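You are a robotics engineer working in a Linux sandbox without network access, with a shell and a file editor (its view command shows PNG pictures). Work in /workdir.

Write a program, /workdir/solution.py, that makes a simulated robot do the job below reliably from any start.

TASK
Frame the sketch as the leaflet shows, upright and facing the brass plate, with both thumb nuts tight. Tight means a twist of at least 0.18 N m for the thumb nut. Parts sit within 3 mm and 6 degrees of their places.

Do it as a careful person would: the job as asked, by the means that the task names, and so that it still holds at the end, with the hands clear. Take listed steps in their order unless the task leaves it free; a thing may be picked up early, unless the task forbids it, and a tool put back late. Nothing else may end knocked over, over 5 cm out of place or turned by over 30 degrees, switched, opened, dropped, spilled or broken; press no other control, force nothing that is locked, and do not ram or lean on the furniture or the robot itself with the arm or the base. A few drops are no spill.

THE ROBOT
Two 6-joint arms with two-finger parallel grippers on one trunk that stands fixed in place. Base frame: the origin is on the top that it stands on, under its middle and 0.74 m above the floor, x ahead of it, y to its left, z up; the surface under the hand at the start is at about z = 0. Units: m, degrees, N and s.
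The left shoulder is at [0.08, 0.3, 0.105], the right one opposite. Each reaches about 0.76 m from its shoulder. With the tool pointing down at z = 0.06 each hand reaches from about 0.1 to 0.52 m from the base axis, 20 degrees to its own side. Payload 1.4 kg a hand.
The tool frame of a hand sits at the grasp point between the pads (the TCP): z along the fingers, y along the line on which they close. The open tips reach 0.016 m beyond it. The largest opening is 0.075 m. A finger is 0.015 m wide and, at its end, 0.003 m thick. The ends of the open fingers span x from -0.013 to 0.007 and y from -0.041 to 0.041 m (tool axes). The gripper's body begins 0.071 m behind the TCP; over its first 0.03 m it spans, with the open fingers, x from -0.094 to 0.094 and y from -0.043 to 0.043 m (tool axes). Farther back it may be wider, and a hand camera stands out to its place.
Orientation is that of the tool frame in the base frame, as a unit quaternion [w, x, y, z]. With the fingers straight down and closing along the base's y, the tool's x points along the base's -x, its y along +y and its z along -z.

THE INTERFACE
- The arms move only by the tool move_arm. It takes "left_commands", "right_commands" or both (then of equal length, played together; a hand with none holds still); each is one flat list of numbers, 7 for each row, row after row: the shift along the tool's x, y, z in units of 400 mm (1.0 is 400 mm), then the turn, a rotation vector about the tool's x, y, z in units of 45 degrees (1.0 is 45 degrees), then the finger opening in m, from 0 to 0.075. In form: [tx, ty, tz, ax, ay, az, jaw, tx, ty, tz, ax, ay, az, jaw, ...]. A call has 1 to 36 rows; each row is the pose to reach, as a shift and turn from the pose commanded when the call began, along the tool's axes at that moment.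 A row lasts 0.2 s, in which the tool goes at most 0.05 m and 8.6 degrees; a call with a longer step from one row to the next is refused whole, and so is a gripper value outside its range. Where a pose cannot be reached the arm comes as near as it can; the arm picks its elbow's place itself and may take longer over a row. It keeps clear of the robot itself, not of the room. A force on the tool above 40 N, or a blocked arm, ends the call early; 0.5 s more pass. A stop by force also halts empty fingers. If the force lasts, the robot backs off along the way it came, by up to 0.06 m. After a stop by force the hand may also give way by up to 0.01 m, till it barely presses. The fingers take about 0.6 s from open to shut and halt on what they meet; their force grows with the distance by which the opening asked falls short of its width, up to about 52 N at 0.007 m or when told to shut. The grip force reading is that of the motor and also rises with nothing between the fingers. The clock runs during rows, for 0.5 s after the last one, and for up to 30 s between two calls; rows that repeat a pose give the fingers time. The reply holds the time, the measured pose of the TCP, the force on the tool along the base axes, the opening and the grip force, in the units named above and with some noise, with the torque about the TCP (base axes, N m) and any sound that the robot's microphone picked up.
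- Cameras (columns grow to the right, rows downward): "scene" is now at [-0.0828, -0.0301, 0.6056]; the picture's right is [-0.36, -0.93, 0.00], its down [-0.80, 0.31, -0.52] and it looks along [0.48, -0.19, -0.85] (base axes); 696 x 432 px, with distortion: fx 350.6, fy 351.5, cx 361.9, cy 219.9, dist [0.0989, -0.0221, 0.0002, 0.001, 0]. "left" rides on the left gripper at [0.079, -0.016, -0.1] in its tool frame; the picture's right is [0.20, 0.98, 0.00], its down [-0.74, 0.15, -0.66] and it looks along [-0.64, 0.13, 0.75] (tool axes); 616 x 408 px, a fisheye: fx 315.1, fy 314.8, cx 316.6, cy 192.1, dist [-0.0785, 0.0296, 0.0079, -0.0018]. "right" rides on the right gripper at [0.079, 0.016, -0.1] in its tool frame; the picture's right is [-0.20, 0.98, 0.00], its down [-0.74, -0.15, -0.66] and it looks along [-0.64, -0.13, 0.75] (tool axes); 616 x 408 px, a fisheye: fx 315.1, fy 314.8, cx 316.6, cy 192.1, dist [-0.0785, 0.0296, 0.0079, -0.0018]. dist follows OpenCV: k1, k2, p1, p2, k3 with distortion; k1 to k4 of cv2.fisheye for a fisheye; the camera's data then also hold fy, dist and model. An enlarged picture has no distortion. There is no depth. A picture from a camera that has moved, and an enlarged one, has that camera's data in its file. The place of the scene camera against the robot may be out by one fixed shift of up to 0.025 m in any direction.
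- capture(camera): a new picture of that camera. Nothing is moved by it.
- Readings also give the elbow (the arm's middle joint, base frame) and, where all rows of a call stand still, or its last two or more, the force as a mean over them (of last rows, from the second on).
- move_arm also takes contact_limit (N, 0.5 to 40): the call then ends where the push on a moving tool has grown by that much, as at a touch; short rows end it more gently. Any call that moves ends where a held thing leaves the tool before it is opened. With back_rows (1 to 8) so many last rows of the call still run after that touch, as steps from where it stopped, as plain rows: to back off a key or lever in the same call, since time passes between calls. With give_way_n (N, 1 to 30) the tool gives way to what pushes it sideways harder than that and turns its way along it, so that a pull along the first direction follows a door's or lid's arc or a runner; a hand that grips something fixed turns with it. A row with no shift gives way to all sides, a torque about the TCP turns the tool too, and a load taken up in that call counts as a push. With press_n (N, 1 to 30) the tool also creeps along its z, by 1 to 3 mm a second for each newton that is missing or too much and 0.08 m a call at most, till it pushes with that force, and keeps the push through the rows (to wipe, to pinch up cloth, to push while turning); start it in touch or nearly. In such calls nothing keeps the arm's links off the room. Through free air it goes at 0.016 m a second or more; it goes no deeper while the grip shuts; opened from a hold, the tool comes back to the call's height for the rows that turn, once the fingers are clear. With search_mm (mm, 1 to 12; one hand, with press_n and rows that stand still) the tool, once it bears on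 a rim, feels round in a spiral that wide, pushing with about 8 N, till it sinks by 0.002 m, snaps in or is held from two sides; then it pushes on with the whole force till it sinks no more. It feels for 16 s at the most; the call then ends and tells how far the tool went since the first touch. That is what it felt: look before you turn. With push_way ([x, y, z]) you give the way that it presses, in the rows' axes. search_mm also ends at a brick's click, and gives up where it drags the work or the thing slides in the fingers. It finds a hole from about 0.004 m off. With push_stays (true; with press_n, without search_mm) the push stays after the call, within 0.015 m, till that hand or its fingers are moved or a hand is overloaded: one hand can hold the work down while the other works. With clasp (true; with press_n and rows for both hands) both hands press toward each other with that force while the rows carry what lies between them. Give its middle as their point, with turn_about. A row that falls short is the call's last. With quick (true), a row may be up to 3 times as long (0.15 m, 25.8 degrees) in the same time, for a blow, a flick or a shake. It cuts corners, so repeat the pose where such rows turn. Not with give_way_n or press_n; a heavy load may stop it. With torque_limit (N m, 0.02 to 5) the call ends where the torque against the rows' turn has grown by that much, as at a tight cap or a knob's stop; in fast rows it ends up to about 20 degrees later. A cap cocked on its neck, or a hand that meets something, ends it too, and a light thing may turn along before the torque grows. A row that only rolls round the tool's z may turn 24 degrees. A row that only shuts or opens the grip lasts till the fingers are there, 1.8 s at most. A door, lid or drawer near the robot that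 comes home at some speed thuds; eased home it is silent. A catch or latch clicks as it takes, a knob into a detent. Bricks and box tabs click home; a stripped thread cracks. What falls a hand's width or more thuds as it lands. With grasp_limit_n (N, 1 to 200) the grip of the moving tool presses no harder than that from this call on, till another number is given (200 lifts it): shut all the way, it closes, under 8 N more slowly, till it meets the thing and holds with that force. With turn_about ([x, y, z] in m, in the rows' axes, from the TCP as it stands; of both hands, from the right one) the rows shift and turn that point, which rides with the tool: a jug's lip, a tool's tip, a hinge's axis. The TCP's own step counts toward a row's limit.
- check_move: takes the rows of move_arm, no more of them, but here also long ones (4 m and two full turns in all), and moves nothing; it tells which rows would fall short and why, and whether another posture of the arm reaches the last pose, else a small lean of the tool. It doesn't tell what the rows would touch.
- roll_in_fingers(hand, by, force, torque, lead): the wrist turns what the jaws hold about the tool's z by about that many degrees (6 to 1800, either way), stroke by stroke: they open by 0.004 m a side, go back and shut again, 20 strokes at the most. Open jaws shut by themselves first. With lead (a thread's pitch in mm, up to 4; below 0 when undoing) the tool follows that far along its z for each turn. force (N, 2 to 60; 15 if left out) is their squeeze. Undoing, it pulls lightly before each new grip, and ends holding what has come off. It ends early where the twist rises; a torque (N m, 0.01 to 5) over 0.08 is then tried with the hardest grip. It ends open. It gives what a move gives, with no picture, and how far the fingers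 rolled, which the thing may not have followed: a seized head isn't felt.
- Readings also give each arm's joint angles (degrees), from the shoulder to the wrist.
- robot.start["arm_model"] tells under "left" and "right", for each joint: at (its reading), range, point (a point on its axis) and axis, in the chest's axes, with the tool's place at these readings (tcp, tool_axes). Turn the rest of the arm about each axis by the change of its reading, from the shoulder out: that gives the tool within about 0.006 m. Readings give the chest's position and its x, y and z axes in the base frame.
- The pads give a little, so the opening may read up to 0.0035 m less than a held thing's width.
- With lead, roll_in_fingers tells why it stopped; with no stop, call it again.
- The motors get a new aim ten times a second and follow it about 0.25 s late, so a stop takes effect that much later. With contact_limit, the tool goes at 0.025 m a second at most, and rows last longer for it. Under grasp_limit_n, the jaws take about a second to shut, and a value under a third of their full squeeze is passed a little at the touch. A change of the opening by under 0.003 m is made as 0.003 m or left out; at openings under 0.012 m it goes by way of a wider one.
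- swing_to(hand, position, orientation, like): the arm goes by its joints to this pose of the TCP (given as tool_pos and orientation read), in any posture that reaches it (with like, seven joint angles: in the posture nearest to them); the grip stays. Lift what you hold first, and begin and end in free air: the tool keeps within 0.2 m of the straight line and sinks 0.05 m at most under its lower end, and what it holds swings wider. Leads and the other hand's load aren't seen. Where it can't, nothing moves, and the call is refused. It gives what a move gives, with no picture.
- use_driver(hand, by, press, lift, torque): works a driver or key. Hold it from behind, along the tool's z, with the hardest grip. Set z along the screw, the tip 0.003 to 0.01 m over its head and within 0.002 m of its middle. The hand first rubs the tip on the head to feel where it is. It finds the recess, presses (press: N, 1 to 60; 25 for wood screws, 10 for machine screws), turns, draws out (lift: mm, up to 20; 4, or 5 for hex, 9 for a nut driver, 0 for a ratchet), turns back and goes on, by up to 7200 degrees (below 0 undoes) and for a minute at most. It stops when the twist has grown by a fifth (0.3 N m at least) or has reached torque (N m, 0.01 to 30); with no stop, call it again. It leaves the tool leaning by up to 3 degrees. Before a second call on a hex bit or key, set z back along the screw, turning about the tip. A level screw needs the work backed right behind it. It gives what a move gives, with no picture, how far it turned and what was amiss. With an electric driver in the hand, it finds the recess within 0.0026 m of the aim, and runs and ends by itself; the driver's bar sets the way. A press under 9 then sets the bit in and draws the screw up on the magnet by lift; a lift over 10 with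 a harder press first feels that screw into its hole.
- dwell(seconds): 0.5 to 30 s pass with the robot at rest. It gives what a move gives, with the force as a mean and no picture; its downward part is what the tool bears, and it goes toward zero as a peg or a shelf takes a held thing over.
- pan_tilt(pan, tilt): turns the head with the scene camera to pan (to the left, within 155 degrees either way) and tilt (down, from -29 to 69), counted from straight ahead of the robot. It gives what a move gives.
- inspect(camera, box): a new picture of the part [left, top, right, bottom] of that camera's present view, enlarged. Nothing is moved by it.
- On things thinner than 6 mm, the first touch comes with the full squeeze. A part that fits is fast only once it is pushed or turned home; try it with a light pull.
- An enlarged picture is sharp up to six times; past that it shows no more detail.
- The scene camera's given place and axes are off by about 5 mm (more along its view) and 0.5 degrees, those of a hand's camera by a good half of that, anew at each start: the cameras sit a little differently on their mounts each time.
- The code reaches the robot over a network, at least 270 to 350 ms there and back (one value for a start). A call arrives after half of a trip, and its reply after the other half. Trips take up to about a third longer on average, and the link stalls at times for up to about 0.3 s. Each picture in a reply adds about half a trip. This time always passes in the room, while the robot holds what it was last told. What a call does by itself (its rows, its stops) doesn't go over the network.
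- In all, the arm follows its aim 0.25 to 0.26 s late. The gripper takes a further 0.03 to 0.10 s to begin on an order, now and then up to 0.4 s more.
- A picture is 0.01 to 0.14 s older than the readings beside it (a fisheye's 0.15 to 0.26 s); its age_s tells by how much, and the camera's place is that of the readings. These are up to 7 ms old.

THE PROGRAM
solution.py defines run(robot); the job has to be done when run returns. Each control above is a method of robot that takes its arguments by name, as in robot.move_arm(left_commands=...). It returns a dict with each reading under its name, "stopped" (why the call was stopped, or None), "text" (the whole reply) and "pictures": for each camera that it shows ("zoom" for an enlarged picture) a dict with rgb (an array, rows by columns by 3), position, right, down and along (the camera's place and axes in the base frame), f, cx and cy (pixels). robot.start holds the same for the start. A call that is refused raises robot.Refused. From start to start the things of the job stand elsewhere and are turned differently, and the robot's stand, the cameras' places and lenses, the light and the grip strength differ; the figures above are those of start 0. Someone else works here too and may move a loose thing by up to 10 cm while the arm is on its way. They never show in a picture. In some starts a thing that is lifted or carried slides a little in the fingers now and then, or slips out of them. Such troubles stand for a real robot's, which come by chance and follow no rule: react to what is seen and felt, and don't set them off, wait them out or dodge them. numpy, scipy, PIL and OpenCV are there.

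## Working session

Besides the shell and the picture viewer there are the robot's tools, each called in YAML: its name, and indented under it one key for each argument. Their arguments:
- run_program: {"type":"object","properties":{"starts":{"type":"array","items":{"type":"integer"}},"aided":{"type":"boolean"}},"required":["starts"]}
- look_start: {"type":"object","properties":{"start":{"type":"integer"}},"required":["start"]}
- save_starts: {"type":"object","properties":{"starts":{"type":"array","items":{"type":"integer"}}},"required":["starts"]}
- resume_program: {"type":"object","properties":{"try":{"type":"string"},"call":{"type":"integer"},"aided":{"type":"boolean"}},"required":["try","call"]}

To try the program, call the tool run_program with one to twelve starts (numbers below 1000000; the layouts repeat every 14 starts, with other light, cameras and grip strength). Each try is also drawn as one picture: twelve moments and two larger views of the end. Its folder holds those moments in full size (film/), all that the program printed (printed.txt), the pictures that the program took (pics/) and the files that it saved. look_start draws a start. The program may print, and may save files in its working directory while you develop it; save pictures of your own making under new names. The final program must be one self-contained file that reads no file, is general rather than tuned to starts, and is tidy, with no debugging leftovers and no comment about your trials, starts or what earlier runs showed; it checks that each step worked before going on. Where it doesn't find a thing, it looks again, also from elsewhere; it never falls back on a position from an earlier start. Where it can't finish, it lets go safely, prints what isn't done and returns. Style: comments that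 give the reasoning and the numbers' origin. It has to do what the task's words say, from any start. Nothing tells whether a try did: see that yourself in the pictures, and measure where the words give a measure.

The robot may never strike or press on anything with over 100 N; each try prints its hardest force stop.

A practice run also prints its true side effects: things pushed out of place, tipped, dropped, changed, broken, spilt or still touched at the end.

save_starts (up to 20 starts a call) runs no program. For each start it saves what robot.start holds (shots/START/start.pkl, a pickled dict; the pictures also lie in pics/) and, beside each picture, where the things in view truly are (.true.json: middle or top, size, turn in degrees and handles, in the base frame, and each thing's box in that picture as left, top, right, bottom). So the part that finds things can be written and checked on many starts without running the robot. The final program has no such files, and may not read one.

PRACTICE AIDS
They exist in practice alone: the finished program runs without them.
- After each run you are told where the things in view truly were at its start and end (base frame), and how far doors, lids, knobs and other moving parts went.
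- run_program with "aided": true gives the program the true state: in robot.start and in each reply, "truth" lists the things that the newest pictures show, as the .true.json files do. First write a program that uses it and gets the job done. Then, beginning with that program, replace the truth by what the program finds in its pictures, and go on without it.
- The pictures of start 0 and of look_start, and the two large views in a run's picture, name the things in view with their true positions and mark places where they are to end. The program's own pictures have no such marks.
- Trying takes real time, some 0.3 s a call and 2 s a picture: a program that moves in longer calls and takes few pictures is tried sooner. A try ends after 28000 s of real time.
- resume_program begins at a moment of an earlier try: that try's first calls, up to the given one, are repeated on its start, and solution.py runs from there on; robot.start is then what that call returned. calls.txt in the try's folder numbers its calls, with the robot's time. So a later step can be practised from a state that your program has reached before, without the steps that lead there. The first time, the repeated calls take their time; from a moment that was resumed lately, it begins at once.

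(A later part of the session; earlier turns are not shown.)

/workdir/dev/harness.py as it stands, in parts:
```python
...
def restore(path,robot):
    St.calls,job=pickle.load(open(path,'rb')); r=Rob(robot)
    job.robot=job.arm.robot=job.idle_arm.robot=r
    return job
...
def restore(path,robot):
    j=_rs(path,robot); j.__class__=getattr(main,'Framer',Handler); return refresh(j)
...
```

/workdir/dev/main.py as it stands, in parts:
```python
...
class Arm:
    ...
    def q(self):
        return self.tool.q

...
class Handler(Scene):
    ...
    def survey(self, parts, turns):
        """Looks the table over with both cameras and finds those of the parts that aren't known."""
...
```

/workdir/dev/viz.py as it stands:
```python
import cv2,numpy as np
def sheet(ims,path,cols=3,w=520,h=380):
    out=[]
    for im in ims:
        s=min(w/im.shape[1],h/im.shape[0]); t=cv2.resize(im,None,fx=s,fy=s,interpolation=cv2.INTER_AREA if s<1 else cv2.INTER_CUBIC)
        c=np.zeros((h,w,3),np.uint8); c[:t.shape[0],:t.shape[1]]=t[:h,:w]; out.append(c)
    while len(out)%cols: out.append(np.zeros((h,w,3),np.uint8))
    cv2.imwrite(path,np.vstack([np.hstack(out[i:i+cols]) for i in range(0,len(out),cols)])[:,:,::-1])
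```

run_program:
  starts: [1,2,3,6,7,9,10,11,12,13]
  aided: true

```text
start 1: the program ran to its end; ended at 56 s after 25 calls; force stops 0; side effects: none; picture: runs/029_start1/film.png
truly, at the start (base frame, m): frame base middle [0.252, -0.126, 0.073], turned -91.0 degrees; frame side middle [0.225, -0.462, 0.051], turned -70.0 degrees; frame side middle [0.159, -0.19, 0.051], turned 119.0 degrees; ball and cone sketch middle [0.41, -0.13, 0.053], turned -90.0 degrees; window mount middle [0.37, -0.13, 0.053], turned -90.0 degrees; acrylic pane middle [0.33, -0.13, 0.053], turned -90.0 degrees; top rail middle [0.246, 0.094, 0.007], turned 103.0 degrees; thumb nut middle [0.428, -0.281, 0.009], turned -163.0 degrees; thumb nut middle [0.285, -0.401, 0.009], turned -113.0 degrees; manikin chest middle [0.351, 0.31, 0.05], turned -90.0 degrees; manikin forearm middle [0.281, 0.277, 0.052], turned -90.0 degrees; manikin forearm middle [0.281, 0.347, 0.052], turned -90.0 degrees; sheet rack middle [0.368, -0.13, 0.012], turned -90.0 degrees; manikin thigh middle [0.351, 0.425, 0.05], turned -90.0 degrees; peg board middle [0.283, 0.35, 0.021], turned -90.0 degrees; manikin shin middle [0.288, 0.425, 0.05], turned -90.0 degrees
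truly, at the end (base frame, m): frame base middle [0.252, -0.126, 0.073], turned -91.0 degrees; frame side middle [0.225, -0.462, 0.051], turned -70.0 degrees; frame side middle [0.159, -0.19, 0.051], turned 119.0 degrees; ball and cone sketch middle [0.41, -0.13, 0.053], turned -90.0 degrees; window mount middle [0.37, -0.13, 0.053], turned -90.0 degrees; acrylic pane middle [0.33, -0.13, 0.053], turned -90.0 degrees; top rail middle [0.246, 0.094, 0.007], turned 103.0 degrees; thumb nut middle [0.428, -0.281, 0.009], turned -163.0 degrees; thumb nut middle [0.285, -0.401, 0.009], turned -113.0 degrees; manikin chest middle [0.351, 0.31, 0.05], turned -90.0 degrees; manikin forearm middle [0.281, 0.277, 0.052], turned -90.0 degrees; manikin forearm middle [0.281, 0.347, 0.052], turned -90.0 degrees; manikin thigh middle [0.351, 0.425, 0.05], turned -90.0 degrees; peg board middle [0.283, 0.35, 0.021], turned -90.0 degrees; manikin shin middle [0.288, 0.425, 0.05], turned -90.0 degrees; manikin upper arm middle [0.213, 0.313, 0.033], turned -90.0 degrees

start 2: the program ran to its end; ended at 42 s after 22 calls; force stops 0; side effects: none; picture: runs/029_start2/film.png
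truly, at the start (base frame, m): frame base middle [0.167, -0.143, 0.073], turned 97.0 degrees; frame side middle [0.201, -0.331, 0.051], turned 18.0 degrees; frame side middle [0.37, -0.305, 0.051], turned -101.0 degrees; ball and cone sketch middle [0.412, -0.08, 0.053], turned -99.0 degrees; window mount middle [0.372, -0.074, 0.053], turned -99.0 degrees; acrylic pane middle [0.333, -0.068, 0.053], turned -99.0 degrees; top rail middle [0.291, 0.148, 0.007], turned -23.0 degrees; thumb nut middle [0.332, -0.226, 0.009], turned 137.0 degrees; thumb nut middle [0.19, 0.019, 0.009], turned 31.0 degrees; manikin chest middle [0.351, 0.41, 0.05], turned -90.0 degrees; manikin forearm middle [0.281, 0.377, 0.052], turned -90.0 degrees; manikin forearm middle [0.281, 0.447, 0.052], turned -90.0 degrees; peg board middle [0.283, 0.45, 0.021], turned -90.0 degrees; manikin upper arm middle [0.213, 0.413, 0.033], turned -90.0 degrees; manikin thigh middle [0.351, 0.525, 0.05], turned -90.0 degrees; sheet rack middle [0.37, -0.074, 0.012], turned -99.0 degrees
truly, at the end (base frame, m): frame base middle [0.167, -0.143, 0.073], turned 97.0 degrees; frame side middle [0.201, -0.331, 0.051], turned 18.0 degrees; frame side middle [0.37, -0.305, 0.051], turned -101.0 degrees; ball and cone sketch middle [0.412, -0.08, 0.053], turned -99.0 degrees; window mount middle [0.372, -0.074, 0.053], turned -99.0 degrees; acrylic pane middle [0.333, -0.068, 0.053], turned -99.0 degrees; top rail middle [0.291, 0.148, 0.007], turned -23.0 degrees; thumb nut middle [0.332, -0.226, 0.009], turned 137.0 degrees; thumb nut middle [0.19, 0.019, 0.009], turned 31.0 degrees; manikin chest middle [0.351, 0.41, 0.05], turned -90.0 degrees; manikin forearm middle [0.281, 0.377, 0.052], turned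 -90.0 degrees; manikin forearm middle [0.281, 0.447, 0.052], turned -90.0 degrees; peg board middle [0.283, 0.45, 0.021], turned -90.0 degrees; manikin upper arm middle [0.213, 0.413, 0.033], turned -90.0 degrees; manikin thigh middle [0.351, 0.525, 0.05], turned -90.0 degrees; manikin shin middle [0.288, 0.525, 0.05], turned -90.0 degrees

start 3: the program ran to its end; ended at 41 s after 22 calls; force stops 0; side effects: none; picture: runs/029_start3/film.png
truly, at the start (base frame, m): frame base middle [0.219, -0.157, 0.073], turned -75.0 degrees; frame side middle [0.429, -0.372, 0.051], turned 50.0 degrees; frame side middle [0.234, -0.317, 0.051], turned 170.0 degrees; ball and cone sketch middle [0.427, -0.152, 0.053], turned -67.0 degrees; window mount middle [0.39, -0.168, 0.053], turned -67.0 degrees; acrylic pane middle [0.354, -0.183, 0.053], turned -67.0 degrees; top rail middle [0.264, 0.085, 0.007], turned -29.0 degrees; thumb nut middle [0.289, -0.428, 0.009], turned -125.0 degrees; thumb nut middle [0.333, -0.363, 0.009], turned -154.0 degrees; manikin chest middle [0.351, 0.31, 0.05], turned -90.0 degrees; manikin forearm middle [0.281, 0.277, 0.052], turned -90.0 degrees; manikin forearm middle [0.281, 0.347, 0.052], turned -90.0 degrees; manikin thigh middle [0.351, 0.425, 0.05], turned -90.0 degrees; peg board middle [0.283, 0.35, 0.021], turned -90.0 degrees; manikin shin middle [0.288, 0.425, 0.05], turned -90.0 degrees; sheet rack middle [0.388, -0.169, 0.012], turned -67.0 degrees
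truly, at the end (base frame, m): frame base middle [0.219, -0.157, 0.073], turned -75.0 degrees; frame side middle [0.429, -0.372, 0.051], turned 50.0 degrees; frame side middle [0.234, -0.317, 0.051], turned 170.0 degrees; ball and cone sketch middle [0.427, -0.152, 0.053], turned -67.0 degrees; window mount middle [0.39, -0.168, 0.053], turned -67.0 degrees; acrylic pane middle [0.354, -0.183, 0.053], turned -67.0 degrees; top rail middle [0.264, 0.085, 0.007], turned -29.0 degrees; thumb nut middle [0.289, -0.428, 0.009], turned -125.0 degrees; thumb nut middle [0.333, -0.363, 0.009], turned -154.0 degrees; manikin chest middle [0.351, 0.31, 0.05], turned -90.0 degrees; manikin forearm middle [0.281, 0.277, 0.052], turned -90.0 degrees; manikin forearm middle [0.281, 0.347, 0.052], turned -90.0 degrees; manikin thigh middle [0.351, 0.425, 0.05], turned -90.0 degrees; peg board middle [0.283, 0.35, 0.021], turned -90.0 degrees; manikin shin middle [0.288, 0.425, 0.05], turned -90.0 degrees; manikin upper arm middle [0.213, 0.313, 0.033], turned -90.0 degrees

start 6: the program ran to its end; ended at 43 s after 22 calls; force stops 0; side effects: none; picture: runs/029_start6/film.png
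truly, at the start (base frame, m): frame base middle [0.202, -0.179, 0.073], turned -87.0 degrees; frame side middle [0.219, -0.386, 0.051], turned 120.0 degrees; frame side middle [0.282, -0.356, 0.051], turned -87.0 degrees; ball and cone sketch middle [0.37, -0.124, 0.053], turned -93.0 degrees; window mount middle [0.33, -0.122, 0.053], turned -93.0 degrees; acrylic pane middle [0.29, -0.12, 0.053], turned -93.0 degrees; top rail middle [0.231, 0.046, 0.007], turned -162.0 degrees; thumb nut middle [0.363, -0.361, 0.009], turned 43.0 degrees; thumb nut middle [0.096, -0.126, 0.009], turned -74.0 degrees; manikin chest middle [0.301, 0.26, 0.05], turned -90.0 degrees; manikin thigh middle [0.301, 0.375, 0.05], turned -90.0 degrees; framing leaflet middle [0.551, -0.222, 0.133], turned -97.0 degrees; manikin forearm middle [0.231, 0.297, 0.052], turned -90.0 degrees; manikin shin middle [0.238, 0.375, 0.05], turned -90.0 degrees; manikin forearm middle [0.231, 0.227, 0.052], turned -90.0 degrees; peg board middle [0.233, 0.3, 0.021], turned -90.0 degrees
truly, at the end (base frame, m): frame base middle [0.202, -0.179, 0.073], turned -87.0 degrees; frame side middle [0.219, -0.386, 0.051], turned 120.0 degrees; frame side middle [0.282, -0.356, 0.051], turned -87.0 degrees; ball and cone sketch middle [0.37, -0.124, 0.053], turned -93.0 degrees; window mount middle [0.33, -0.122, 0.053], turned -93.0 degrees; acrylic pane middle [0.29, -0.12, 0.053], turned -93.0 degrees; top rail middle [0.231, 0.046, 0.007], turned -162.0 degrees; thumb nut middle [0.363, -0.361, 0.009], turned 43.0 degrees; thumb nut middle [0.096, -0.126, 0.009], turned -74.0 degrees; manikin chest middle [0.301, 0.26, 0.05], turned -90.0 degrees; manikin thigh middle [0.301, 0.375, 0.05], turned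 -90.0 degrees; manikin forearm middle [0.231, 0.297, 0.052], turned -90.0 degrees; manikin shin middle [0.238, 0.375, 0.05], turned -90.0 degrees; manikin forearm middle [0.231, 0.227, 0.052], turned -90.0 degrees; peg board middle [0.233, 0.3, 0.021], turned -90.0 degrees; manikin leaflet middle [0.519, 0.49, 0.133], turned -90.0 degrees

start 7: the program ran to its end; ended at 46 s after 22 calls; force stops 0; side effects: none; picture: runs/029_start7/film.png
truly, at the start (base frame, m): frame base middle [0.128, -0.119, 0.073], turned 2.0 degrees; frame side middle [0.241, -0.263, 0.051], turned 152.0 degrees; frame side middle [0.42, -0.328, 0.051], turned 4.0 degrees; ball and cone sketch middle [0.434, -0.106, 0.053], turned -108.0 degrees; window mount middle [0.396, -0.093, 0.053], turned -108.0 degrees; acrylic pane middle [0.358, -0.081, 0.053], turned -108.0 degrees; top rail middle [0.342, 0.107, 0.007], turned -41.0 degrees; thumb nut middle [0.27, -0.136, 0.009], turned -8.0 degrees; manikin chest middle [0.351, 0.31, 0.05], turned -90.0 degrees; manikin forearm middle [0.281, 0.277, 0.052], turned -90.0 degrees; manikin forearm middle [0.281, 0.347, 0.052], turned -90.0 degrees; manikin thigh middle [0.351, 0.425, 0.05], turned -90.0 degrees; peg board middle [0.283, 0.35, 0.021], turned -90.0 degrees; manikin shin middle [0.288, 0.425, 0.05], turned -90.0 degrees; manikin upper arm middle [0.213, 0.313, 0.033], turned -90.0 degrees; sheet rack middle [0.394, -0.093, 0.012], turned -108.0 degrees
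truly, at the end (base frame, m): frame base middle [0.128, -0.119, 0.073], turned 2.0 degrees; frame side middle [0.241, -0.263, 0.051], turned 152.0 degrees; frame side middle [0.42, -0.328, 0.051], turned 4.0 degrees; ball and cone sketch middle [0.434, -0.106, 0.053], turned -108.0 degrees; window mount middle [0.396, -0.093, 0.053], turned -108.0 degrees; acrylic pane middle [0.358, -0.081, 0.053], turned -108.0 degrees; top rail middle [0.342, 0.107, 0.007], turned -41.0 degrees; thumb nut middle [0.27, -0.136, 0.009], turned -8.0 degrees; thumb nut middle [0.16, -0.402, 0.009], turned -4.0 degrees; manikin chest middle [0.351, 0.31, 0.05], turned -90.0 degrees; manikin forearm middle [0.281, 0.277, 0.052], turned -90.0 degrees; manikin forearm middle [0.281, 0.347, 0.052], turned -90.0 degrees; manikin thigh middle [0.351, 0.425, 0.05], turned -90.0 degrees; peg board middle [0.283, 0.35, 0.021], turned -90.0 degrees; manikin shin middle [0.288, 0.425, 0.05], turned -90.0 degrees; manikin upper arm middle [0.213, 0.313, 0.033], turned -90.0 degrees

start 9: the program ran to its end; ended at 63 s after 26 calls; force stops 0; side effects: none; picture: runs/029_start9/film.png
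truly, at the start (base frame, m): frame base middle [0.098, -0.477, 0.073], turned -154.0 degrees; frame side middle [0.227, -0.316, 0.051], turned -16.0 degrees; frame side middle [0.405, -0.376, 0.051], turned 152.0 degrees; ball and cone sketch middle [0.431, -0.246, 0.053], turned -84.0 degrees; window mount middle [0.391, -0.25, 0.053], turned -84.0 degrees; acrylic pane middle [0.352, -0.254, 0.053], turned -84.0 degrees; top rail middle [0.263, -0.06, 0.007], turned 52.0 degrees; thumb nut middle [0.285, -0.249, 0.009], turned 156.0 degrees; thumb nut middle [0.284, -0.392, 0.009], turned 85.0 degrees; manikin thigh middle [0.351, 0.325, 0.05], turned -90.0 degrees; manikin chest middle [0.351, 0.21, 0.05], turned -90.0 degrees; sheet rack middle [0.389, -0.25, 0.012], turned -84.0 degrees; manikin shin middle [0.288, 0.325, 0.05], turned -90.0 degrees; manikin forearm middle [0.281, 0.247, 0.052], turned -90.0 degrees; peg board middle [0.283, 0.25, 0.021], turned -90.0 degrees; manikin forearm middle [0.281, 0.177, 0.052], turned -90.0 degrees
truly, at the end (base frame, m): frame base middle [0.098, -0.477, 0.073], turned -154.0 degrees; frame side middle [0.227, -0.316, 0.051], turned -16.0 degrees; frame side middle [0.405, -0.376, 0.051], turned 152.0 degrees; ball and cone sketch middle [0.431, -0.246, 0.053], turned -84.0 degrees; window mount middle [0.391, -0.25, 0.053], turned -84.0 degrees; acrylic pane middle [0.352, -0.254, 0.053], turned -84.0 degrees; top rail middle [0.263, -0.06, 0.007], turned 52.0 degrees; thumb nut middle [0.285, -0.249, 0.009], turned 156.0 degrees; thumb nut middle [0.284, -0.392, 0.009], turned 85.0 degrees; manikin thigh middle [0.351, 0.325, 0.05], turned -90.0 degrees; manikin chest middle [0.351, 0.21, 0.05], turned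 -90.0 degrees; manikin shin middle [0.288, 0.325, 0.05], turned -90.0 degrees; manikin forearm middle [0.281, 0.247, 0.052], turned -90.0 degrees; peg board middle [0.283, 0.25, 0.021], turned -90.0 degrees; manikin forearm middle [0.281, 0.177, 0.052], turned -90.0 degrees; manikin upper arm middle [0.213, 0.213, 0.033], turned -90.0 degrees

start 10: the program ran to its end; ended at 60 s after 29 calls; force stops 0; side effects: none; picture: runs/029_start10/film.png
truly, at the start (base frame, m): frame base middle [0.159, -0.002, 0.073], turned -68.0 degrees; frame side middle [0.129, -0.394, 0.051], turned 55.0 degrees; frame side middle [0.179, -0.459, 0.051], turned -10.0 degrees; ball and cone sketch middle [0.403, -0.247, 0.053], turned -85.0 degrees; window mount middle [0.368, -0.25, 0.053], turned -85.0 degrees; acrylic pane middle [0.328, -0.253, 0.053], turned -85.0 degrees; top rail middle [0.292, -0.04, 0.007], turned -98.0 degrees; thumb nut middle [0.255, -0.284, 0.009], turned 93.0 degrees; thumb nut middle [0.278, -0.416, 0.009], turned 83.0 degrees; manikin chest middle [0.351, 0.26, 0.05], turned -90.0 degrees; manikin thigh middle [0.351, 0.375, 0.05], turned -90.0 degrees; sheet rack middle [0.366, -0.25, 0.012], turned -85.0 degrees; manikin forearm middle [0.281, 0.297, 0.052], turned -90.0 degrees; manikin forearm middle [0.281, 0.227, 0.052], turned -90.0 degrees; manikin shin middle [0.288, 0.375, 0.05], turned -90.0 degrees; peg board middle [0.283, 0.3, 0.021], turned -90.0 degrees
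truly, at the end (base frame, m): frame base middle [0.159, -0.002, 0.073], turned -68.0 degrees; frame side middle [0.129, -0.394, 0.051], turned 55.0 degrees; frame side middle [0.179, -0.459, 0.051], turned -10.0 degrees; ball and cone sketch middle [0.403, -0.247, 0.053], turned -85.0 degrees; window mount middle [0.368, -0.25, 0.053], turned -85.0 degrees; acrylic pane middle [0.328, -0.253, 0.053], turned -85.0 degrees; top rail middle [0.292, -0.04, 0.007], turned -98.0 degrees; thumb nut middle [0.255, -0.284, 0.009], turned 93.0 degrees; thumb nut middle [0.278, -0.416, 0.009], turned 83.0 degrees; manikin chest middle [0.351, 0.26, 0.05], turned -90.0 degrees; manikin thigh middle [0.351, 0.375, 0.05], turned -90.0 degrees; manikin forearm middle [0.281, 0.297, 0.052], turned -90.0 degrees; manikin forearm middle [0.281, 0.227, 0.052], turned -90.0 degrees; manikin shin middle [0.288, 0.375, 0.05], turned -90.0 degrees; peg board middle [0.283, 0.3, 0.021], turned -90.0 degrees; sheet rack middle [0.366, -0.25, 0.012], turned -85.0 degrees

start 11: the program ran to its end; ended at 61 s after 27 calls; force stops 0; side effects: none; picture: runs/029_start11/film.png
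truly, at the start (base frame, m): frame base middle [0.384, -0.453, 0.073], turned -105.0 degrees; frame side middle [0.249, -0.407, 0.051], turned 87.0 degrees; frame side middle [0.171, -0.445, 0.051], turned 64.0 degrees; ball and cone sketch middle [0.415, -0.197, 0.053], turned -107.0 degrees; window mount middle [0.382, -0.186, 0.053], turned -107.0 degrees; acrylic pane middle [0.344, -0.175, 0.053], turned -107.0 degrees; top rail middle [0.131, -0.124, 0.007], turned 21.0 degrees; thumb nut middle [0.216, -0.243, 0.009], turned 114.0 degrees; thumb nut middle [0.27, -0.493, 0.009], turned 30.0 degrees; manikin thigh middle [0.351, 0.325, 0.05], turned -90.0 degrees; manikin chest middle [0.351, 0.21, 0.05], turned -90.0 degrees; manikin shin middle [0.288, 0.325, 0.05], turned -90.0 degrees; manikin forearm middle [0.281, 0.247, 0.052], turned -90.0 degrees; peg board middle [0.283, 0.25, 0.021], turned -90.0 degrees; manikin forearm middle [0.281, 0.177, 0.052], turned -90.0 degrees; manikin upper arm middle [0.213, 0.213, 0.033], turned -90.0 degrees
truly, at the end (base frame, m): frame base middle [0.384, -0.453, 0.073], turned -105.0 degrees; frame side middle [0.249, -0.407, 0.051], turned 87.0 degrees; ball and cone sketch middle [0.415, -0.197, 0.053], turned -107.0 degrees; window mount middle [0.382, -0.186, 0.053], turned -107.0 degrees; acrylic pane middle [0.344, -0.175, 0.053], turned -107.0 degrees; top rail middle [0.131, -0.124, 0.007], turned 21.0 degrees; thumb nut middle [0.216, -0.243, 0.009], turned 114.0 degrees; thumb nut middle [0.27, -0.493, 0.009], turned 30.0 degrees; manikin thigh middle [0.351, 0.325, 0.05], turned -90.0 degrees; manikin chest middle [0.351, 0.21, 0.05], turned -90.0 degrees; manikin shin middle [0.288, 0.325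, 0.05], turned -90.0 degrees; manikin forearm middle [0.281, 0.247, 0.052], turned -90.0 degrees; peg board middle [0.283, 0.25, 0.021], turned -90.0 degrees; manikin forearm middle [0.281, 0.177, 0.052], turned -90.0 degrees; manikin upper arm middle [0.213, 0.213, 0.033], turned -90.0 degrees; manikin leaflet middle [0.569, 0.44, 0.133], turned -90.0 degrees

start 12: the program ran to its end; ended at 44 s after 22 calls; force stops 0; side effects: none; picture: runs/029_start12/film.png
truly, at the start (base frame, m): frame base middle [0.201, -0.204, 0.073], turned -89.0 degrees; frame side middle [0.221, -0.051, 0.051], turned 113.0 degrees; frame side middle [0.108, -0.141, 0.051], turned -176.0 degrees; ball and cone sketch middle [0.377, -0.148, 0.053], turned -93.0 degrees; window mount middle [0.337, -0.147, 0.053], turned -93.0 degrees; acrylic pane middle [0.297, -0.145, 0.053], turned -93.0 degrees; top rail middle [0.168, 0.085, 0.007], turned 21.0 degrees; thumb nut middle [0.356, -0.273, 0.009], turned -49.0 degrees; thumb nut middle [0.26, -0.418, 0.009], turned 142.0 degrees; manikin chest middle [0.301, 0.26, 0.05], turned -90.0 degrees; manikin thigh middle [0.301, 0.375, 0.05], turned -90.0 degrees; manikin forearm middle [0.231, 0.297, 0.052], turned -90.0 degrees; manikin shin middle [0.238, 0.375, 0.05], turned -90.0 degrees; manikin forearm middle [0.231, 0.227, 0.052], turned -90.0 degrees; sheet rack middle [0.335, -0.147, 0.012], turned -93.0 degrees; peg board middle [0.233, 0.3, 0.021], turned -90.0 degrees
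truly, at the end (base frame, m): frame base middle [0.201, -0.204, 0.073], turned -89.0 degrees; frame side middle [0.221, -0.051, 0.051], turned 113.0 degrees; frame side middle [0.108, -0.141, 0.051], turned -176.0 degrees; ball and cone sketch middle [0.377, -0.148, 0.053], turned -93.0 degrees; window mount middle [0.337, -0.147, 0.053], turned -93.0 degrees; acrylic pane middle [0.297, -0.145, 0.053], turned -93.0 degrees; top rail middle [0.168, 0.085, 0.007], turned 21.0 degrees; thumb nut middle [0.356, -0.273, 0.009], turned -49.0 degrees; thumb nut middle [0.26, -0.418, 0.009], turned 142.0 degrees; manikin chest middle [0.301, 0.26, 0.05], turned -90.0 degrees; manikin thigh middle [0.301, 0.375, 0.05], turned -90.0 degrees; manikin forearm middle [0.231, 0.297, 0.052], turned -90.0 degrees; manikin shin middle [0.238, 0.375, 0.05], turned -90.0 degrees; manikin forearm middle [0.231, 0.227, 0.052], turned -90.0 degrees; peg board middle [0.233, 0.3, 0.021], turned -90.0 degrees; manikin leaflet middle [0.519, 0.49, 0.133], turned -90.0 degrees

start 13: the program ran to its end; ended at 39 s after 21 calls; force stops 0; side effects: none; picture: runs/029_start13/film.png
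truly, at the start (base frame, m): frame base middle [0.19, -0.1, 0.073], turned -99.0 degrees; frame side middle [0.329, -0.316, 0.051], turned -21.0 degrees; frame side middle [0.389, -0.367, 0.051], turned -34.0 degrees; ball and cone sketch middle [0.384, -0.115, 0.053], turned -73.0 degrees; window mount middle [0.346, -0.126, 0.053], turned -73.0 degrees; acrylic pane middle [0.308, -0.138, 0.053], turned -73.0 degrees; top rail middle [0.247, 0.132, 0.007], turned 163.0 degrees; thumb nut middle [0.1, -0.073, 0.009], turned 51.0 degrees; thumb nut middle [0.281, -0.276, 0.009], turned 174.0 degrees; manikin chest middle [0.301, 0.36, 0.05], turned -90.0 degrees; framing leaflet middle [0.552, -0.213, 0.133], turned -88.0 degrees; manikin forearm middle [0.231, 0.327, 0.052], turned -90.0 degrees; manikin forearm middle [0.231, 0.397, 0.052], turned -90.0 degrees; sheet rack middle [0.344, -0.127, 0.012], turned -73.0 degrees; manikin thigh middle [0.301, 0.475, 0.05], turned -90.0 degrees; peg board middle [0.233, 0.4, 0.021], turned -90.0 degrees
truly, at the end (base frame, m): frame base middle [0.19, -0.1, 0.073], turned -99.0 degrees; frame side middle [0.329, -0.316, 0.051], turned -21.0 degrees; frame side middle [0.389, -0.367, 0.051], turned -34.0 degrees; ball and cone sketch middle [0.384, -0.115, 0.053], turned -73.0 degrees; window mount middle [0.346, -0.126, 0.053], turned -73.0 degrees; acrylic pane middle [0.308, -0.138, 0.053], turned -73.0 degrees; top rail middle [0.247, 0.132, 0.007], turned 163.0 degrees; thumb nut middle [0.1, -0.073, 0.009], turned 51.0 degrees; thumb nut middle [0.281, -0.276, 0.009], turned 174.0 degrees; manikin chest middle [0.301, 0.36, 0.05], turned -90.0 degrees; manikin forearm middle [0.231, 0.327, 0.052], turned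 -90.0 degrees; manikin forearm middle [0.231, 0.397, 0.052], turned -90.0 degrees; manikin thigh middle [0.301, 0.475, 0.05], turned -90.0 degrees; peg board middle [0.233, 0.4, 0.021], turned -90.0 degrees; manikin shin middle [0.238, 0.475, 0.05], turned -90.0 degrees; manikin leaflet middle [0.519, 0.59, 0.133], turned -90.0 degrees
```

```bash
cd /workdir && for s in 1 2 3 6 7 9 10 11 12 13; do echo "== $s"; grep -E "   at |MISSING" runs/029_start$s/log.txt | grep -v "sketch\|mount\|pane" | sed 's/.*\] *at //; s/ up.*//' | tr '\n' ';' | tr -s ' '; echo; done
```

```text
== 1
base [ 266.3 -119.4 10. ] yaw -90.5;rack [ 382. -122.9 12. ] yaw -89.7;top rail [258.7 100.8 7. ] yaw 103.6;side [ 173.1 -183.9 51. ] yaw 119.5;side [ 239.9 -457.4 51. ] yaw -69.5;thumb nut [ 442.7 -273.6 9. ] yaw 49.5;thumb nut [ 300.2 -395.4 9. ] yaw 51.8;
== 2
base [ 152.9 -132.5 10. ] yaw 96.7;rack [356.2 -64.3 12. ] yaw -99.1;top rail [277.5 158.5 7. ] yaw 157.3;side [ 355.6 -296.2 51. ] yaw -101.9;side [ 504.8 -185.8 12. ] yaw 142.3;thumb nut [ 318. -216.6 9. ] yaw 40.3;thumb nut [176.2 29.5 9. ] yaw 52.9;
== 3
base [ 217.9 -142.2 10. ] yaw -74.9;rack [ 387.6 -151.1 12. ] yaw -66.4;top rail [259.6 102.5 7. ] yaw 151.4;side [ 234.3 -302.2 51. ] yaw 170.1;side [ 455.8 -370.7 18. ] yaw -125.2;thumb nut [ 333.6 -347.5 9. ] yaw 40.0;thumb nut [ 291.2 -410.4 9. ] yaw 41.7;
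== 6
base [ 191.8 -165.8 10. ] yaw -86.3;rack [ 318. -107.4 12. ] yaw -92.1;top rail [219.4 60.4 7. ] yaw 18.5;side [ 273.5 -343.4 51. ] yaw -86.8;side [ 474.7 -341.6 18. ] yaw 172.7;thumb nut [ 354.8 -347.4 9. ] yaw 40.4;thumb nut [ 85.5 -113.5 9. ] yaw 49.6;
== 7
base [ 137. -126.8 10. ] yaw 2.2;rack [ 403.2 -100.4 12. ] yaw -108.3;top rail [351.9 99.9 7. ] yaw 139.1;side [ 250. -271.9 51. ] yaw 151.7;side [ 429.8 -336.3 51. ] yaw 4.3;thumb nut [ 279.6 -144.3 9. ] yaw 39.1;thumb nut [ 168.1 -409.4 9. ] yaw 42.9;
== 9
base [ 91.1 -474.4 10. ] yaw -152.6;rack [ 379.6 -245.3 12. ] yaw -83.9;top rail [251.4 -56.4 7. ] yaw 53.0;side [ 396.9 -371.9 51. ] yaw 152.7;side [ 220.4 -310.8 51. ] yaw -15.5;thumb nut [ 275.7 -245.9 9. ] yaw 38.2;thumb nut [ 276.5 -386.7 9. ] yaw 38.5;
== 10
base [162.6 4.1 10. ] yaw -67.7;rack [ 372.1 -242.9 12. ] yaw -84.8;top rail [296.7 -32.9 7. ] yaw 82.3;side [ 183.1 -452.8 51. ] yaw -9.7;side [ 519.6 -398.5 18. ] yaw 175.4;thumb nut [ 260.9 -277.3 9. ] yaw 41.3;thumb nut [ 281.9 -408.8 9. ] yaw 55.9;
== 11
base [ 389.2 -453.8 10. ] yaw -104.9;rack [ 388.1 -194.9 12. ] yaw -107.5;top rail [ 136.7 -123.6 7. ] yaw 21.1;side [ 254.9 -407.5 51. ] yaw 86.9;side [ 561.9 -453.4 12. ] yaw 2.3;thumb nut [ 275. -493.4 9. ] yaw 48.8;thumb nut [ 221.4 -242.9 9. ] yaw 51.3;
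== 12
base [ 209.2 -198.6 10. ] yaw -89.1;rack [ 343.5 -140.7 12. ] yaw -92.5;top rail [175.6 91.9 7. ] yaw 20.6;side [ 116.3 -135. 51. ] yaw -176.6;side [228.8 -44.3 51. ] yaw 112.6;thumb nut [ 364.8 -267.7 9. ] yaw 49.9;thumb nut [ 269.1 -411.7 9. ] yaw 40.6;
== 13
base [ 182.5 -109.5 10.1] yaw -99.4;rack [ 336.7 -137.8 12. ] yaw -73.5;top rail [242. 122.1 7. ] yaw 162.8;side [ 320.6 -326.9 51. ] yaw -21.5;side [ 379.5 -378.6 51. ] yaw -34.1;thumb nut [ 272.6 -286.8 9. ] yaw 46.9;thumb nut [ 92.9 -81.8 9. ] yaw 41.9;
```

```bash
cd /workdir && for s in 1 2 3 6 10 11; do echo "== $s"; grep -E "confirm.* side" runs/029_start$s/log.txt | cut -c1-200; done; python - <<'E'
import sys,glob,cv2; sys.path.insert(0,'/workdir/dev')
from viz import sheet
ims=[]
for s in (1,2,3,6,10,11):
    for f in sorted(glob.glob(f'/workdir/runs/029_start{s}/ov/*cf*side*')):
        im=cv2.imread(f)[:,:,::-1].copy(); cv2.putText(im,str(s)+' '+f.split('/')[-1][:-4],(4,18),0,.6,(255,255,0),2); ims.append(im)
print(len(ims)); sheet(ims,'/tmp/a.png',6,300,260)
E
```

```text
== 1
[18 51s]   confirm scene side True [ 172. -184.    0.] [0. 0. 0.] rest [0. 0. 1.] e605/q0.87/s8/c1.00 e594/q0.86/s2/c1.00 e395/q0.58/s1/c1.00 e275/q0.53/s9/c1.00
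[18 59s]   confirm scene side None [ 240. -456.    0.] [  0.   0. 135.] rest [0. 0. 1.] 
[20 74s]   confirm scene side None [ 240. -456.    0.] [  0.   0. 135.] rest [0. 0. 1.] 
[20 74s]   confirm scene side None [ 236. -460.    0.] [ 0.  0. 42.] rest [-0.  1.  0.] 
[20 74s]   confirm scene side None [ 224. -484.    0.] [ 0.  0. 60.] rest [-1.  0.  0.] 
[23 92s]   confirm right side True [ 240. -456.    0.] [  0.   0. 135.] rest [0. 0. 1.] e1721/q0.85/s4/c0.96 e1576/q0.81/s7/c0.97 e853/q0.74/s3/c0.97 e797/q0.73/s6/c0.97
== 2
[18 48s]   confirm scene side True [ 356. -296.    0.] [ 0.  0. 90.] rest [0. 0. 1.] e1100/q0.95/s2/c1.00 e1097/q0.94/s3/c1.00 e417/q0.79/s2/c1.00 e409/q0.60/s9/c1.00
[18 55s]   confirm scene side None [ 188. -324.    0.] [0. 0. 0.] rest [0. 0. 1.] 
[20 69s]   confirm scene side None [ 188. -324.    0.] [0. 0. 0.] rest [0. 0. 1.] 
[21 72s]   confirm scene side False [ 500. -188.    0.] [ 0.  0. 84.] rest [-1.  0.  0.] e3/q0.40/s6/c0.83 e-102/q0.36/s1/c0.81
[22 75s]   confirm scene side True [ 500. -188.    0.] [ 0.  0. 84.] rest [ 1.  0. -0.] e108/q0.50/s1/c0.74 e61/q0.46/s4/c0.78
== 3
[18 52s]   confirm scene side True [ 236. -300.    0.] [0. 0. 0.] rest [0. 0. 1.] e456/q0.91/s3/c1.00 e448/q0.91/s3/c1.00 e236/q0.54/s2/c1.00 e145/q0.48/s0/c1.00
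[19 62s]   confirm scene side True [ 456. -372.    0.] [  0.   0. 144.] rest [-0.  1.  0.] e107/q0.55/s0/c1.00 e99/q0.53/s0/c1.00
== 6
[17 25s]   confirm scene side None [ 212. -372.    0.] [ 0.  0. 90.] rest [0. 0. 1.] 
[17 32s]   confirm scene side None [ 212. -372.    0.] [ 0.  0. 90.] rest [0. 0. 1.] 
[20 61s]   confirm scene side True [ 272. -340.    0.] [ 0.  0. 90.] rest [0. 0. 1.] e904/q0.89/s6/c0.88 e903/q0.89/s10/c0.88 e895/q0.88/s2/c0.88 e292/q0.58/s2/c0.92
[20 69s]   confirm scene side None [ 212. -372.    0.] [ 0.  0. 90.] rest [0. 0. 1.] 
[21 73s]   confirm scene side False [308. 296.   0.] [ 0.  0. 96.] rest [-0.  1.  0.] e-232/q0.26/s2/c0.84 e-298/q0.32/s3/c0.93
[22 76s]   confirm scene side True [ 468. -340.    0.] [ 0.  0. 84.] rest [-0.  1.  0.] e134/q0.51/s1/c0.75 e28/q0.41/s0/c0.88
== 10
[17 24s]   confirm scene side None [ 184. -452.    0.] [0. 0. 0.] rest [0. 0. 1.] 
[17 31s]   confirm scene side None [ 184. -452.    0.] [0. 0. 0.] rest [0. 0. 1.] 
[17 41s]   confirm scene side None [ 184. -452.    0.] [0. 0. 0.] rest [0. 0. 1.] 
[18 44s]   confirm scene side False [380. 296.   0.] [ 0.  0. 90.] rest [-1.  0.  0.] e-592/q0.22/s1/c0.78 e-674/q0.20/s1/c0.80
[19 47s]   confirm scene side False [380. 296.   0.] [ 0.  0. 90.] rest [ 1.  0. -0.] e-208/q0.26/s1/c0.76 e-241/q0.24/s3/c0.87
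[19 54s]   confirm scene side None [ 184. -452.    0.] [0. 0. 0.] rest [0. 0. 1.] 
[20 57s]   confirm scene side False [380. 296.   0.] [ 0.  0. 90.] rest [-1.  0.  0.] e-622/q0.22/s0/c0.78 e-644/q0.21/s1/c0.79
[21 60s]   confirm scene side False [380. 296.   0.] [ 0.  0. 90.] rest [ 1.  0. -0.] e-147/q0.30/s0/c0.77 e-186/q0.27/s3/c0.84
[25 90s]   confirm right side True [ 184. -448.    0.] [0. 0. 0.] rest [0. 0. 1.] e1196/q0.92/s7/c0.98 e1049/q0.87/s7/c0.98 e729/q0.63/s6/c1.00 e701/q0.67/s7/c1.00
[29 102s]   confirm right side True [ 520. -400.    0.] [ 0.  0. 84.] rest [-0.  1.  0.] e295/q0.55/s0/c0.75 e-239/q0.35/s13/c0.98
== 11
[18 54s]   confirm scene side True [ 256. -408.    0.] [ 0.  0. 90.] rest [0. 0. 1.] e560/q0.87/s2/c1.00 e549/q0.87/s6/c1.00 e379/q0.57/s2/c1.00 e200/q0.49/s1/c0.98
[18 62s]   confirm scene side None [ 556. -456.    0.] [ 0.  0. 90.] rest [-1.  0.  0.] 
[21 77s]   confirm scene side None [ 556. -456.    0.] [ 0.  0. 90.] rest [-1.  0.  0.] 
[21 77s]   confirm scene side None [ 556. -456.    0.] [ 0.  0. 90.] rest [ 1.  0. -0.] 
[21 77s]   confirm scene side None [ 176. -444.    0.] [ 0.  0. 90.] rest [0. 0. 1.] 
[25 90s]   confirm right side False [ 556. -456.    0.] [ 0.  0. 90.] rest [-1.  0.  0.] e-189/q0.36/s13/c0.92 e-225/q0.35/s15/c0.98
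[27 92s]   confirm right side True [ 556. -456.    0.] [ 0.  0. 90.] rest [ 1.  0. -0.] e778/q0.85/s8/c0.72 e742/q0.87/s10/c0.97
19
```

View /tmp/a.png

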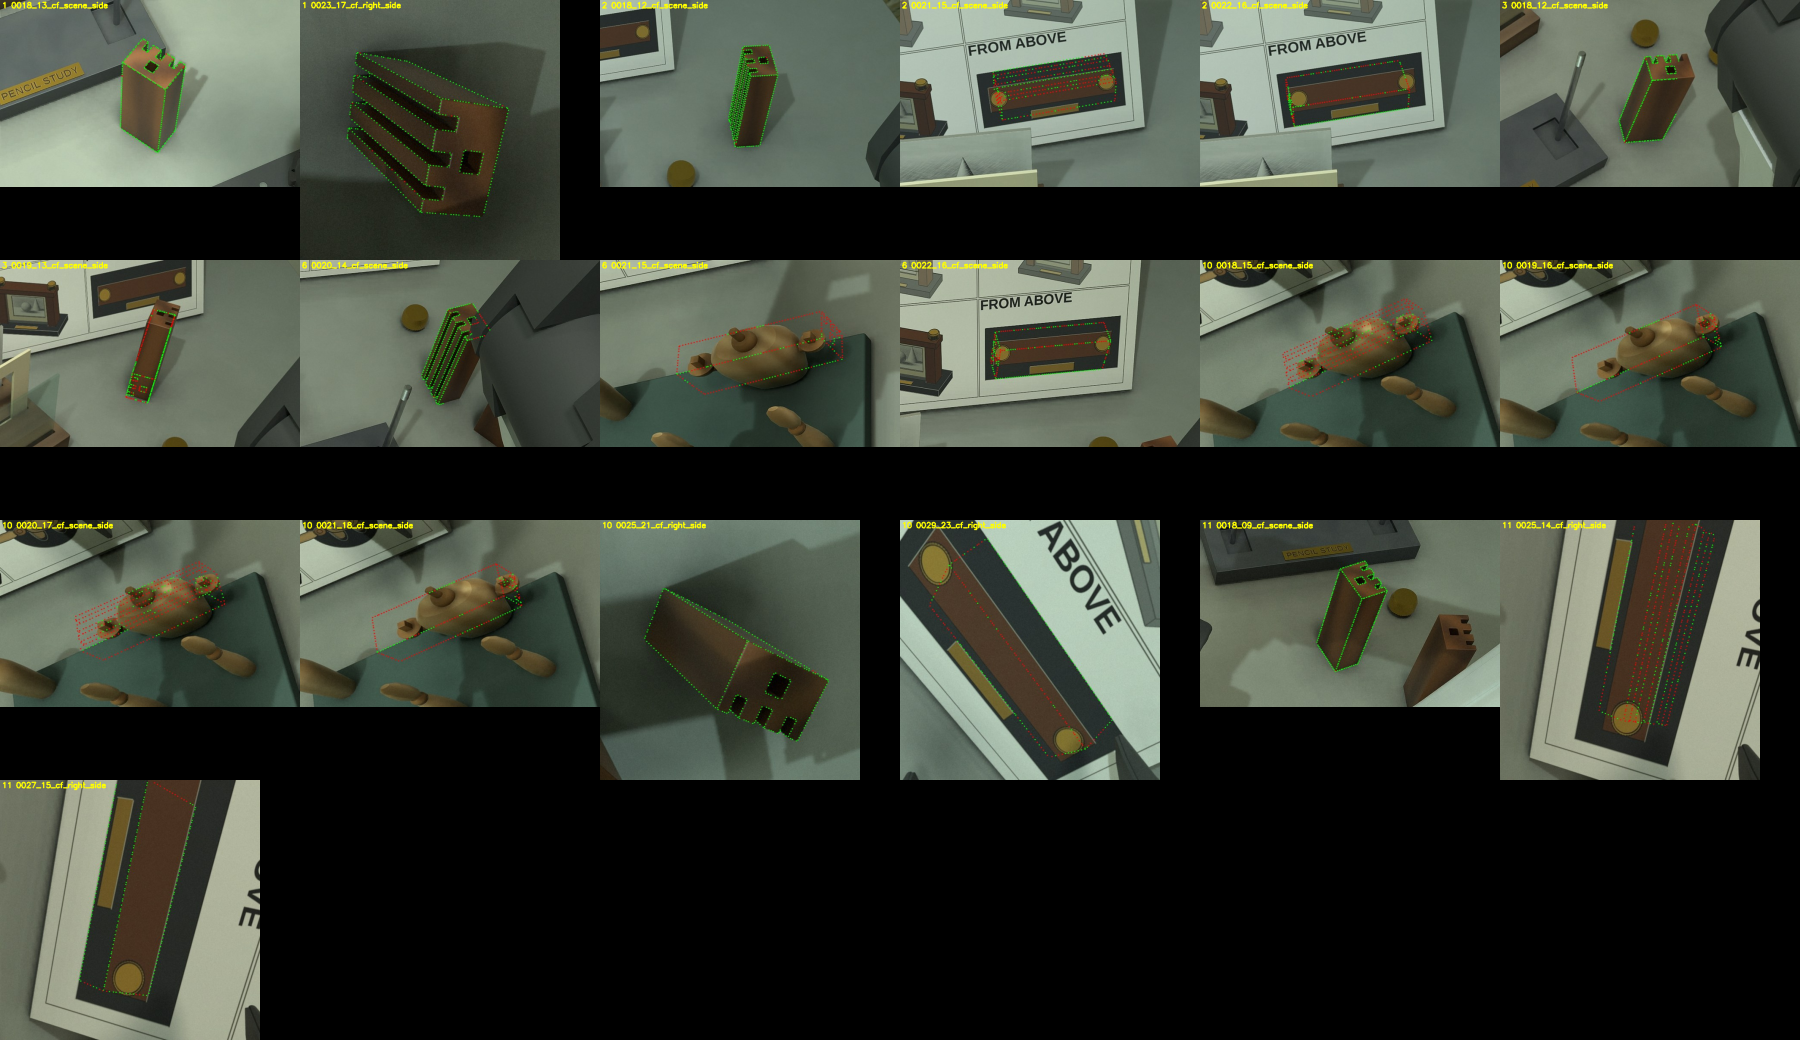

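```bash
cd /workdir && ls runs/029_start2/pics | head -40 | tr '\n' ' '; cat runs/029_start2/pics/001_scene.json | head -c 900; echo; cat > dev/cand.py <<'E'
import sys,glob,json,pickle; sys.path.insert(0,'/workdir/dev')
from harness import *
main.log=lambda *a:None
def load(run):
    class R: start=None; Refused=Exception
    j=restore(glob.glob(f'/workdir/runs/{run}/ck_*survey.pkl')[0],R); pics=[]; q0=j.arm.q.copy(); last=None
    files=[f for f in sorted(glob.glob(f'/workdir/runs/{run}/pics/*.png')) if 'zoom' not in f]
    return j,files
def overviews(j,files):
    pics=[]; rows=[]
    for f in files:
        d=json.load(open(f[:-4]+'.json')); d['rgb']=cv2.imread(f)[:,:,::-1].copy(); rows.append((f,d))
    return rows
if __name__=='__main__':
    j,files=load('029_start2')
    for f,d in overviews(j,files): print(f.split('/')[-1],[k for k in d if k!='rgb'][:3],d['position'])
E
python dev/cand.py; cat runs/029_start2/calls.txt | head -30
```

```text
000_left.json 000_left.png 000_right.json 000_right.png 000_scene.json 000_scene.png 001_scene.json 001_scene.png 005_scene.json 005_scene.png 006_zoom.json 006_zoom.png 007_zoom.json 007_zoom.png 008_right.json 008_right.png 011_right.json 011_right.png 013_right.json 013_right.png 016_right.json 016_right.png 018_scene.json 018_scene.png 019_right.json 019_right.png 020_zoom.json 020_zoom.png 021_zoom.json 021_zoom.png 022_zoom.json 022_zoom.png 024_zoom.json 024_zoom.png 025_zoom.json 025_zoom.png 026_zoom.json 026_zoom.png {"position": [-0.0705, -0.027, 0.617], "right": [-0.288, -0.9576, 0.0], "down": [-0.7482, 0.225, -0.6242], "along": [0.5978, -0.1797, -0.7813], "f": 308.3, "cx": 361.9, "cy": 219.9, "fy": 309.1, "dist": [0.0989, -0.0221, 0.0002, 0.001, 0], "model": "radial", "age_s": 0.065}
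000_left.png ['position', 'right', 'down'] [0.3198, 0.2785, 0.2163]
000_right.png ['position', 'right', 'down'] [0.3215, -0.279, 0.224]
000_scene.png ['position', 'right', 'down'] [-0.0705, -0.027, 0.617]
001_scene.png ['position', 'right', 'down'] [-0.0705, -0.027, 0.617]
005_scene.png ['position', 'right', 'down'] [-0.0705, -0.027, 0.617]
008_right.png ['position', 'right', 'down'] [0.1021, -0.0434, 0.3711]
011_right.png ['position', 'right', 'down'] [0.2404, -0.1128, 0.3709]
013_right.png ['position', 'right', 'down'] [0.3139, -0.2504, 0.3708]
016_right.png ['position', 'right', 'down'] [0.2955, -0.4021, 0.3709]
018_scene.png ['position', 'right', 'down'] [-0.0705, -0.027, 0.617]
019_right.png ['position', 'right', 'down'] [0.1946, -0.5185, 0.3704]
1 0.3 s capture
2 3.2 s move_arm
3 8.0 s move_arm
4 8.4 s capture
5 9.3 s inspect
6 10.8 s inspect
7 11.8 s capture
8 15.2 s move_arm
9 15.6 s capture
10 19.0 s move_arm
11 19.4 s capture
12 22.6 s move_arm
13 23.0 s capture
14 26.2 s move_arm
15 26.7 s capture
16 27.4 s capture
17 28.5 s inspect
18 31.1 s inspect
19 37.2 s inspect
20 38.2 s inspect
21 40.7 s inspect
22 42.0 s inspect
```

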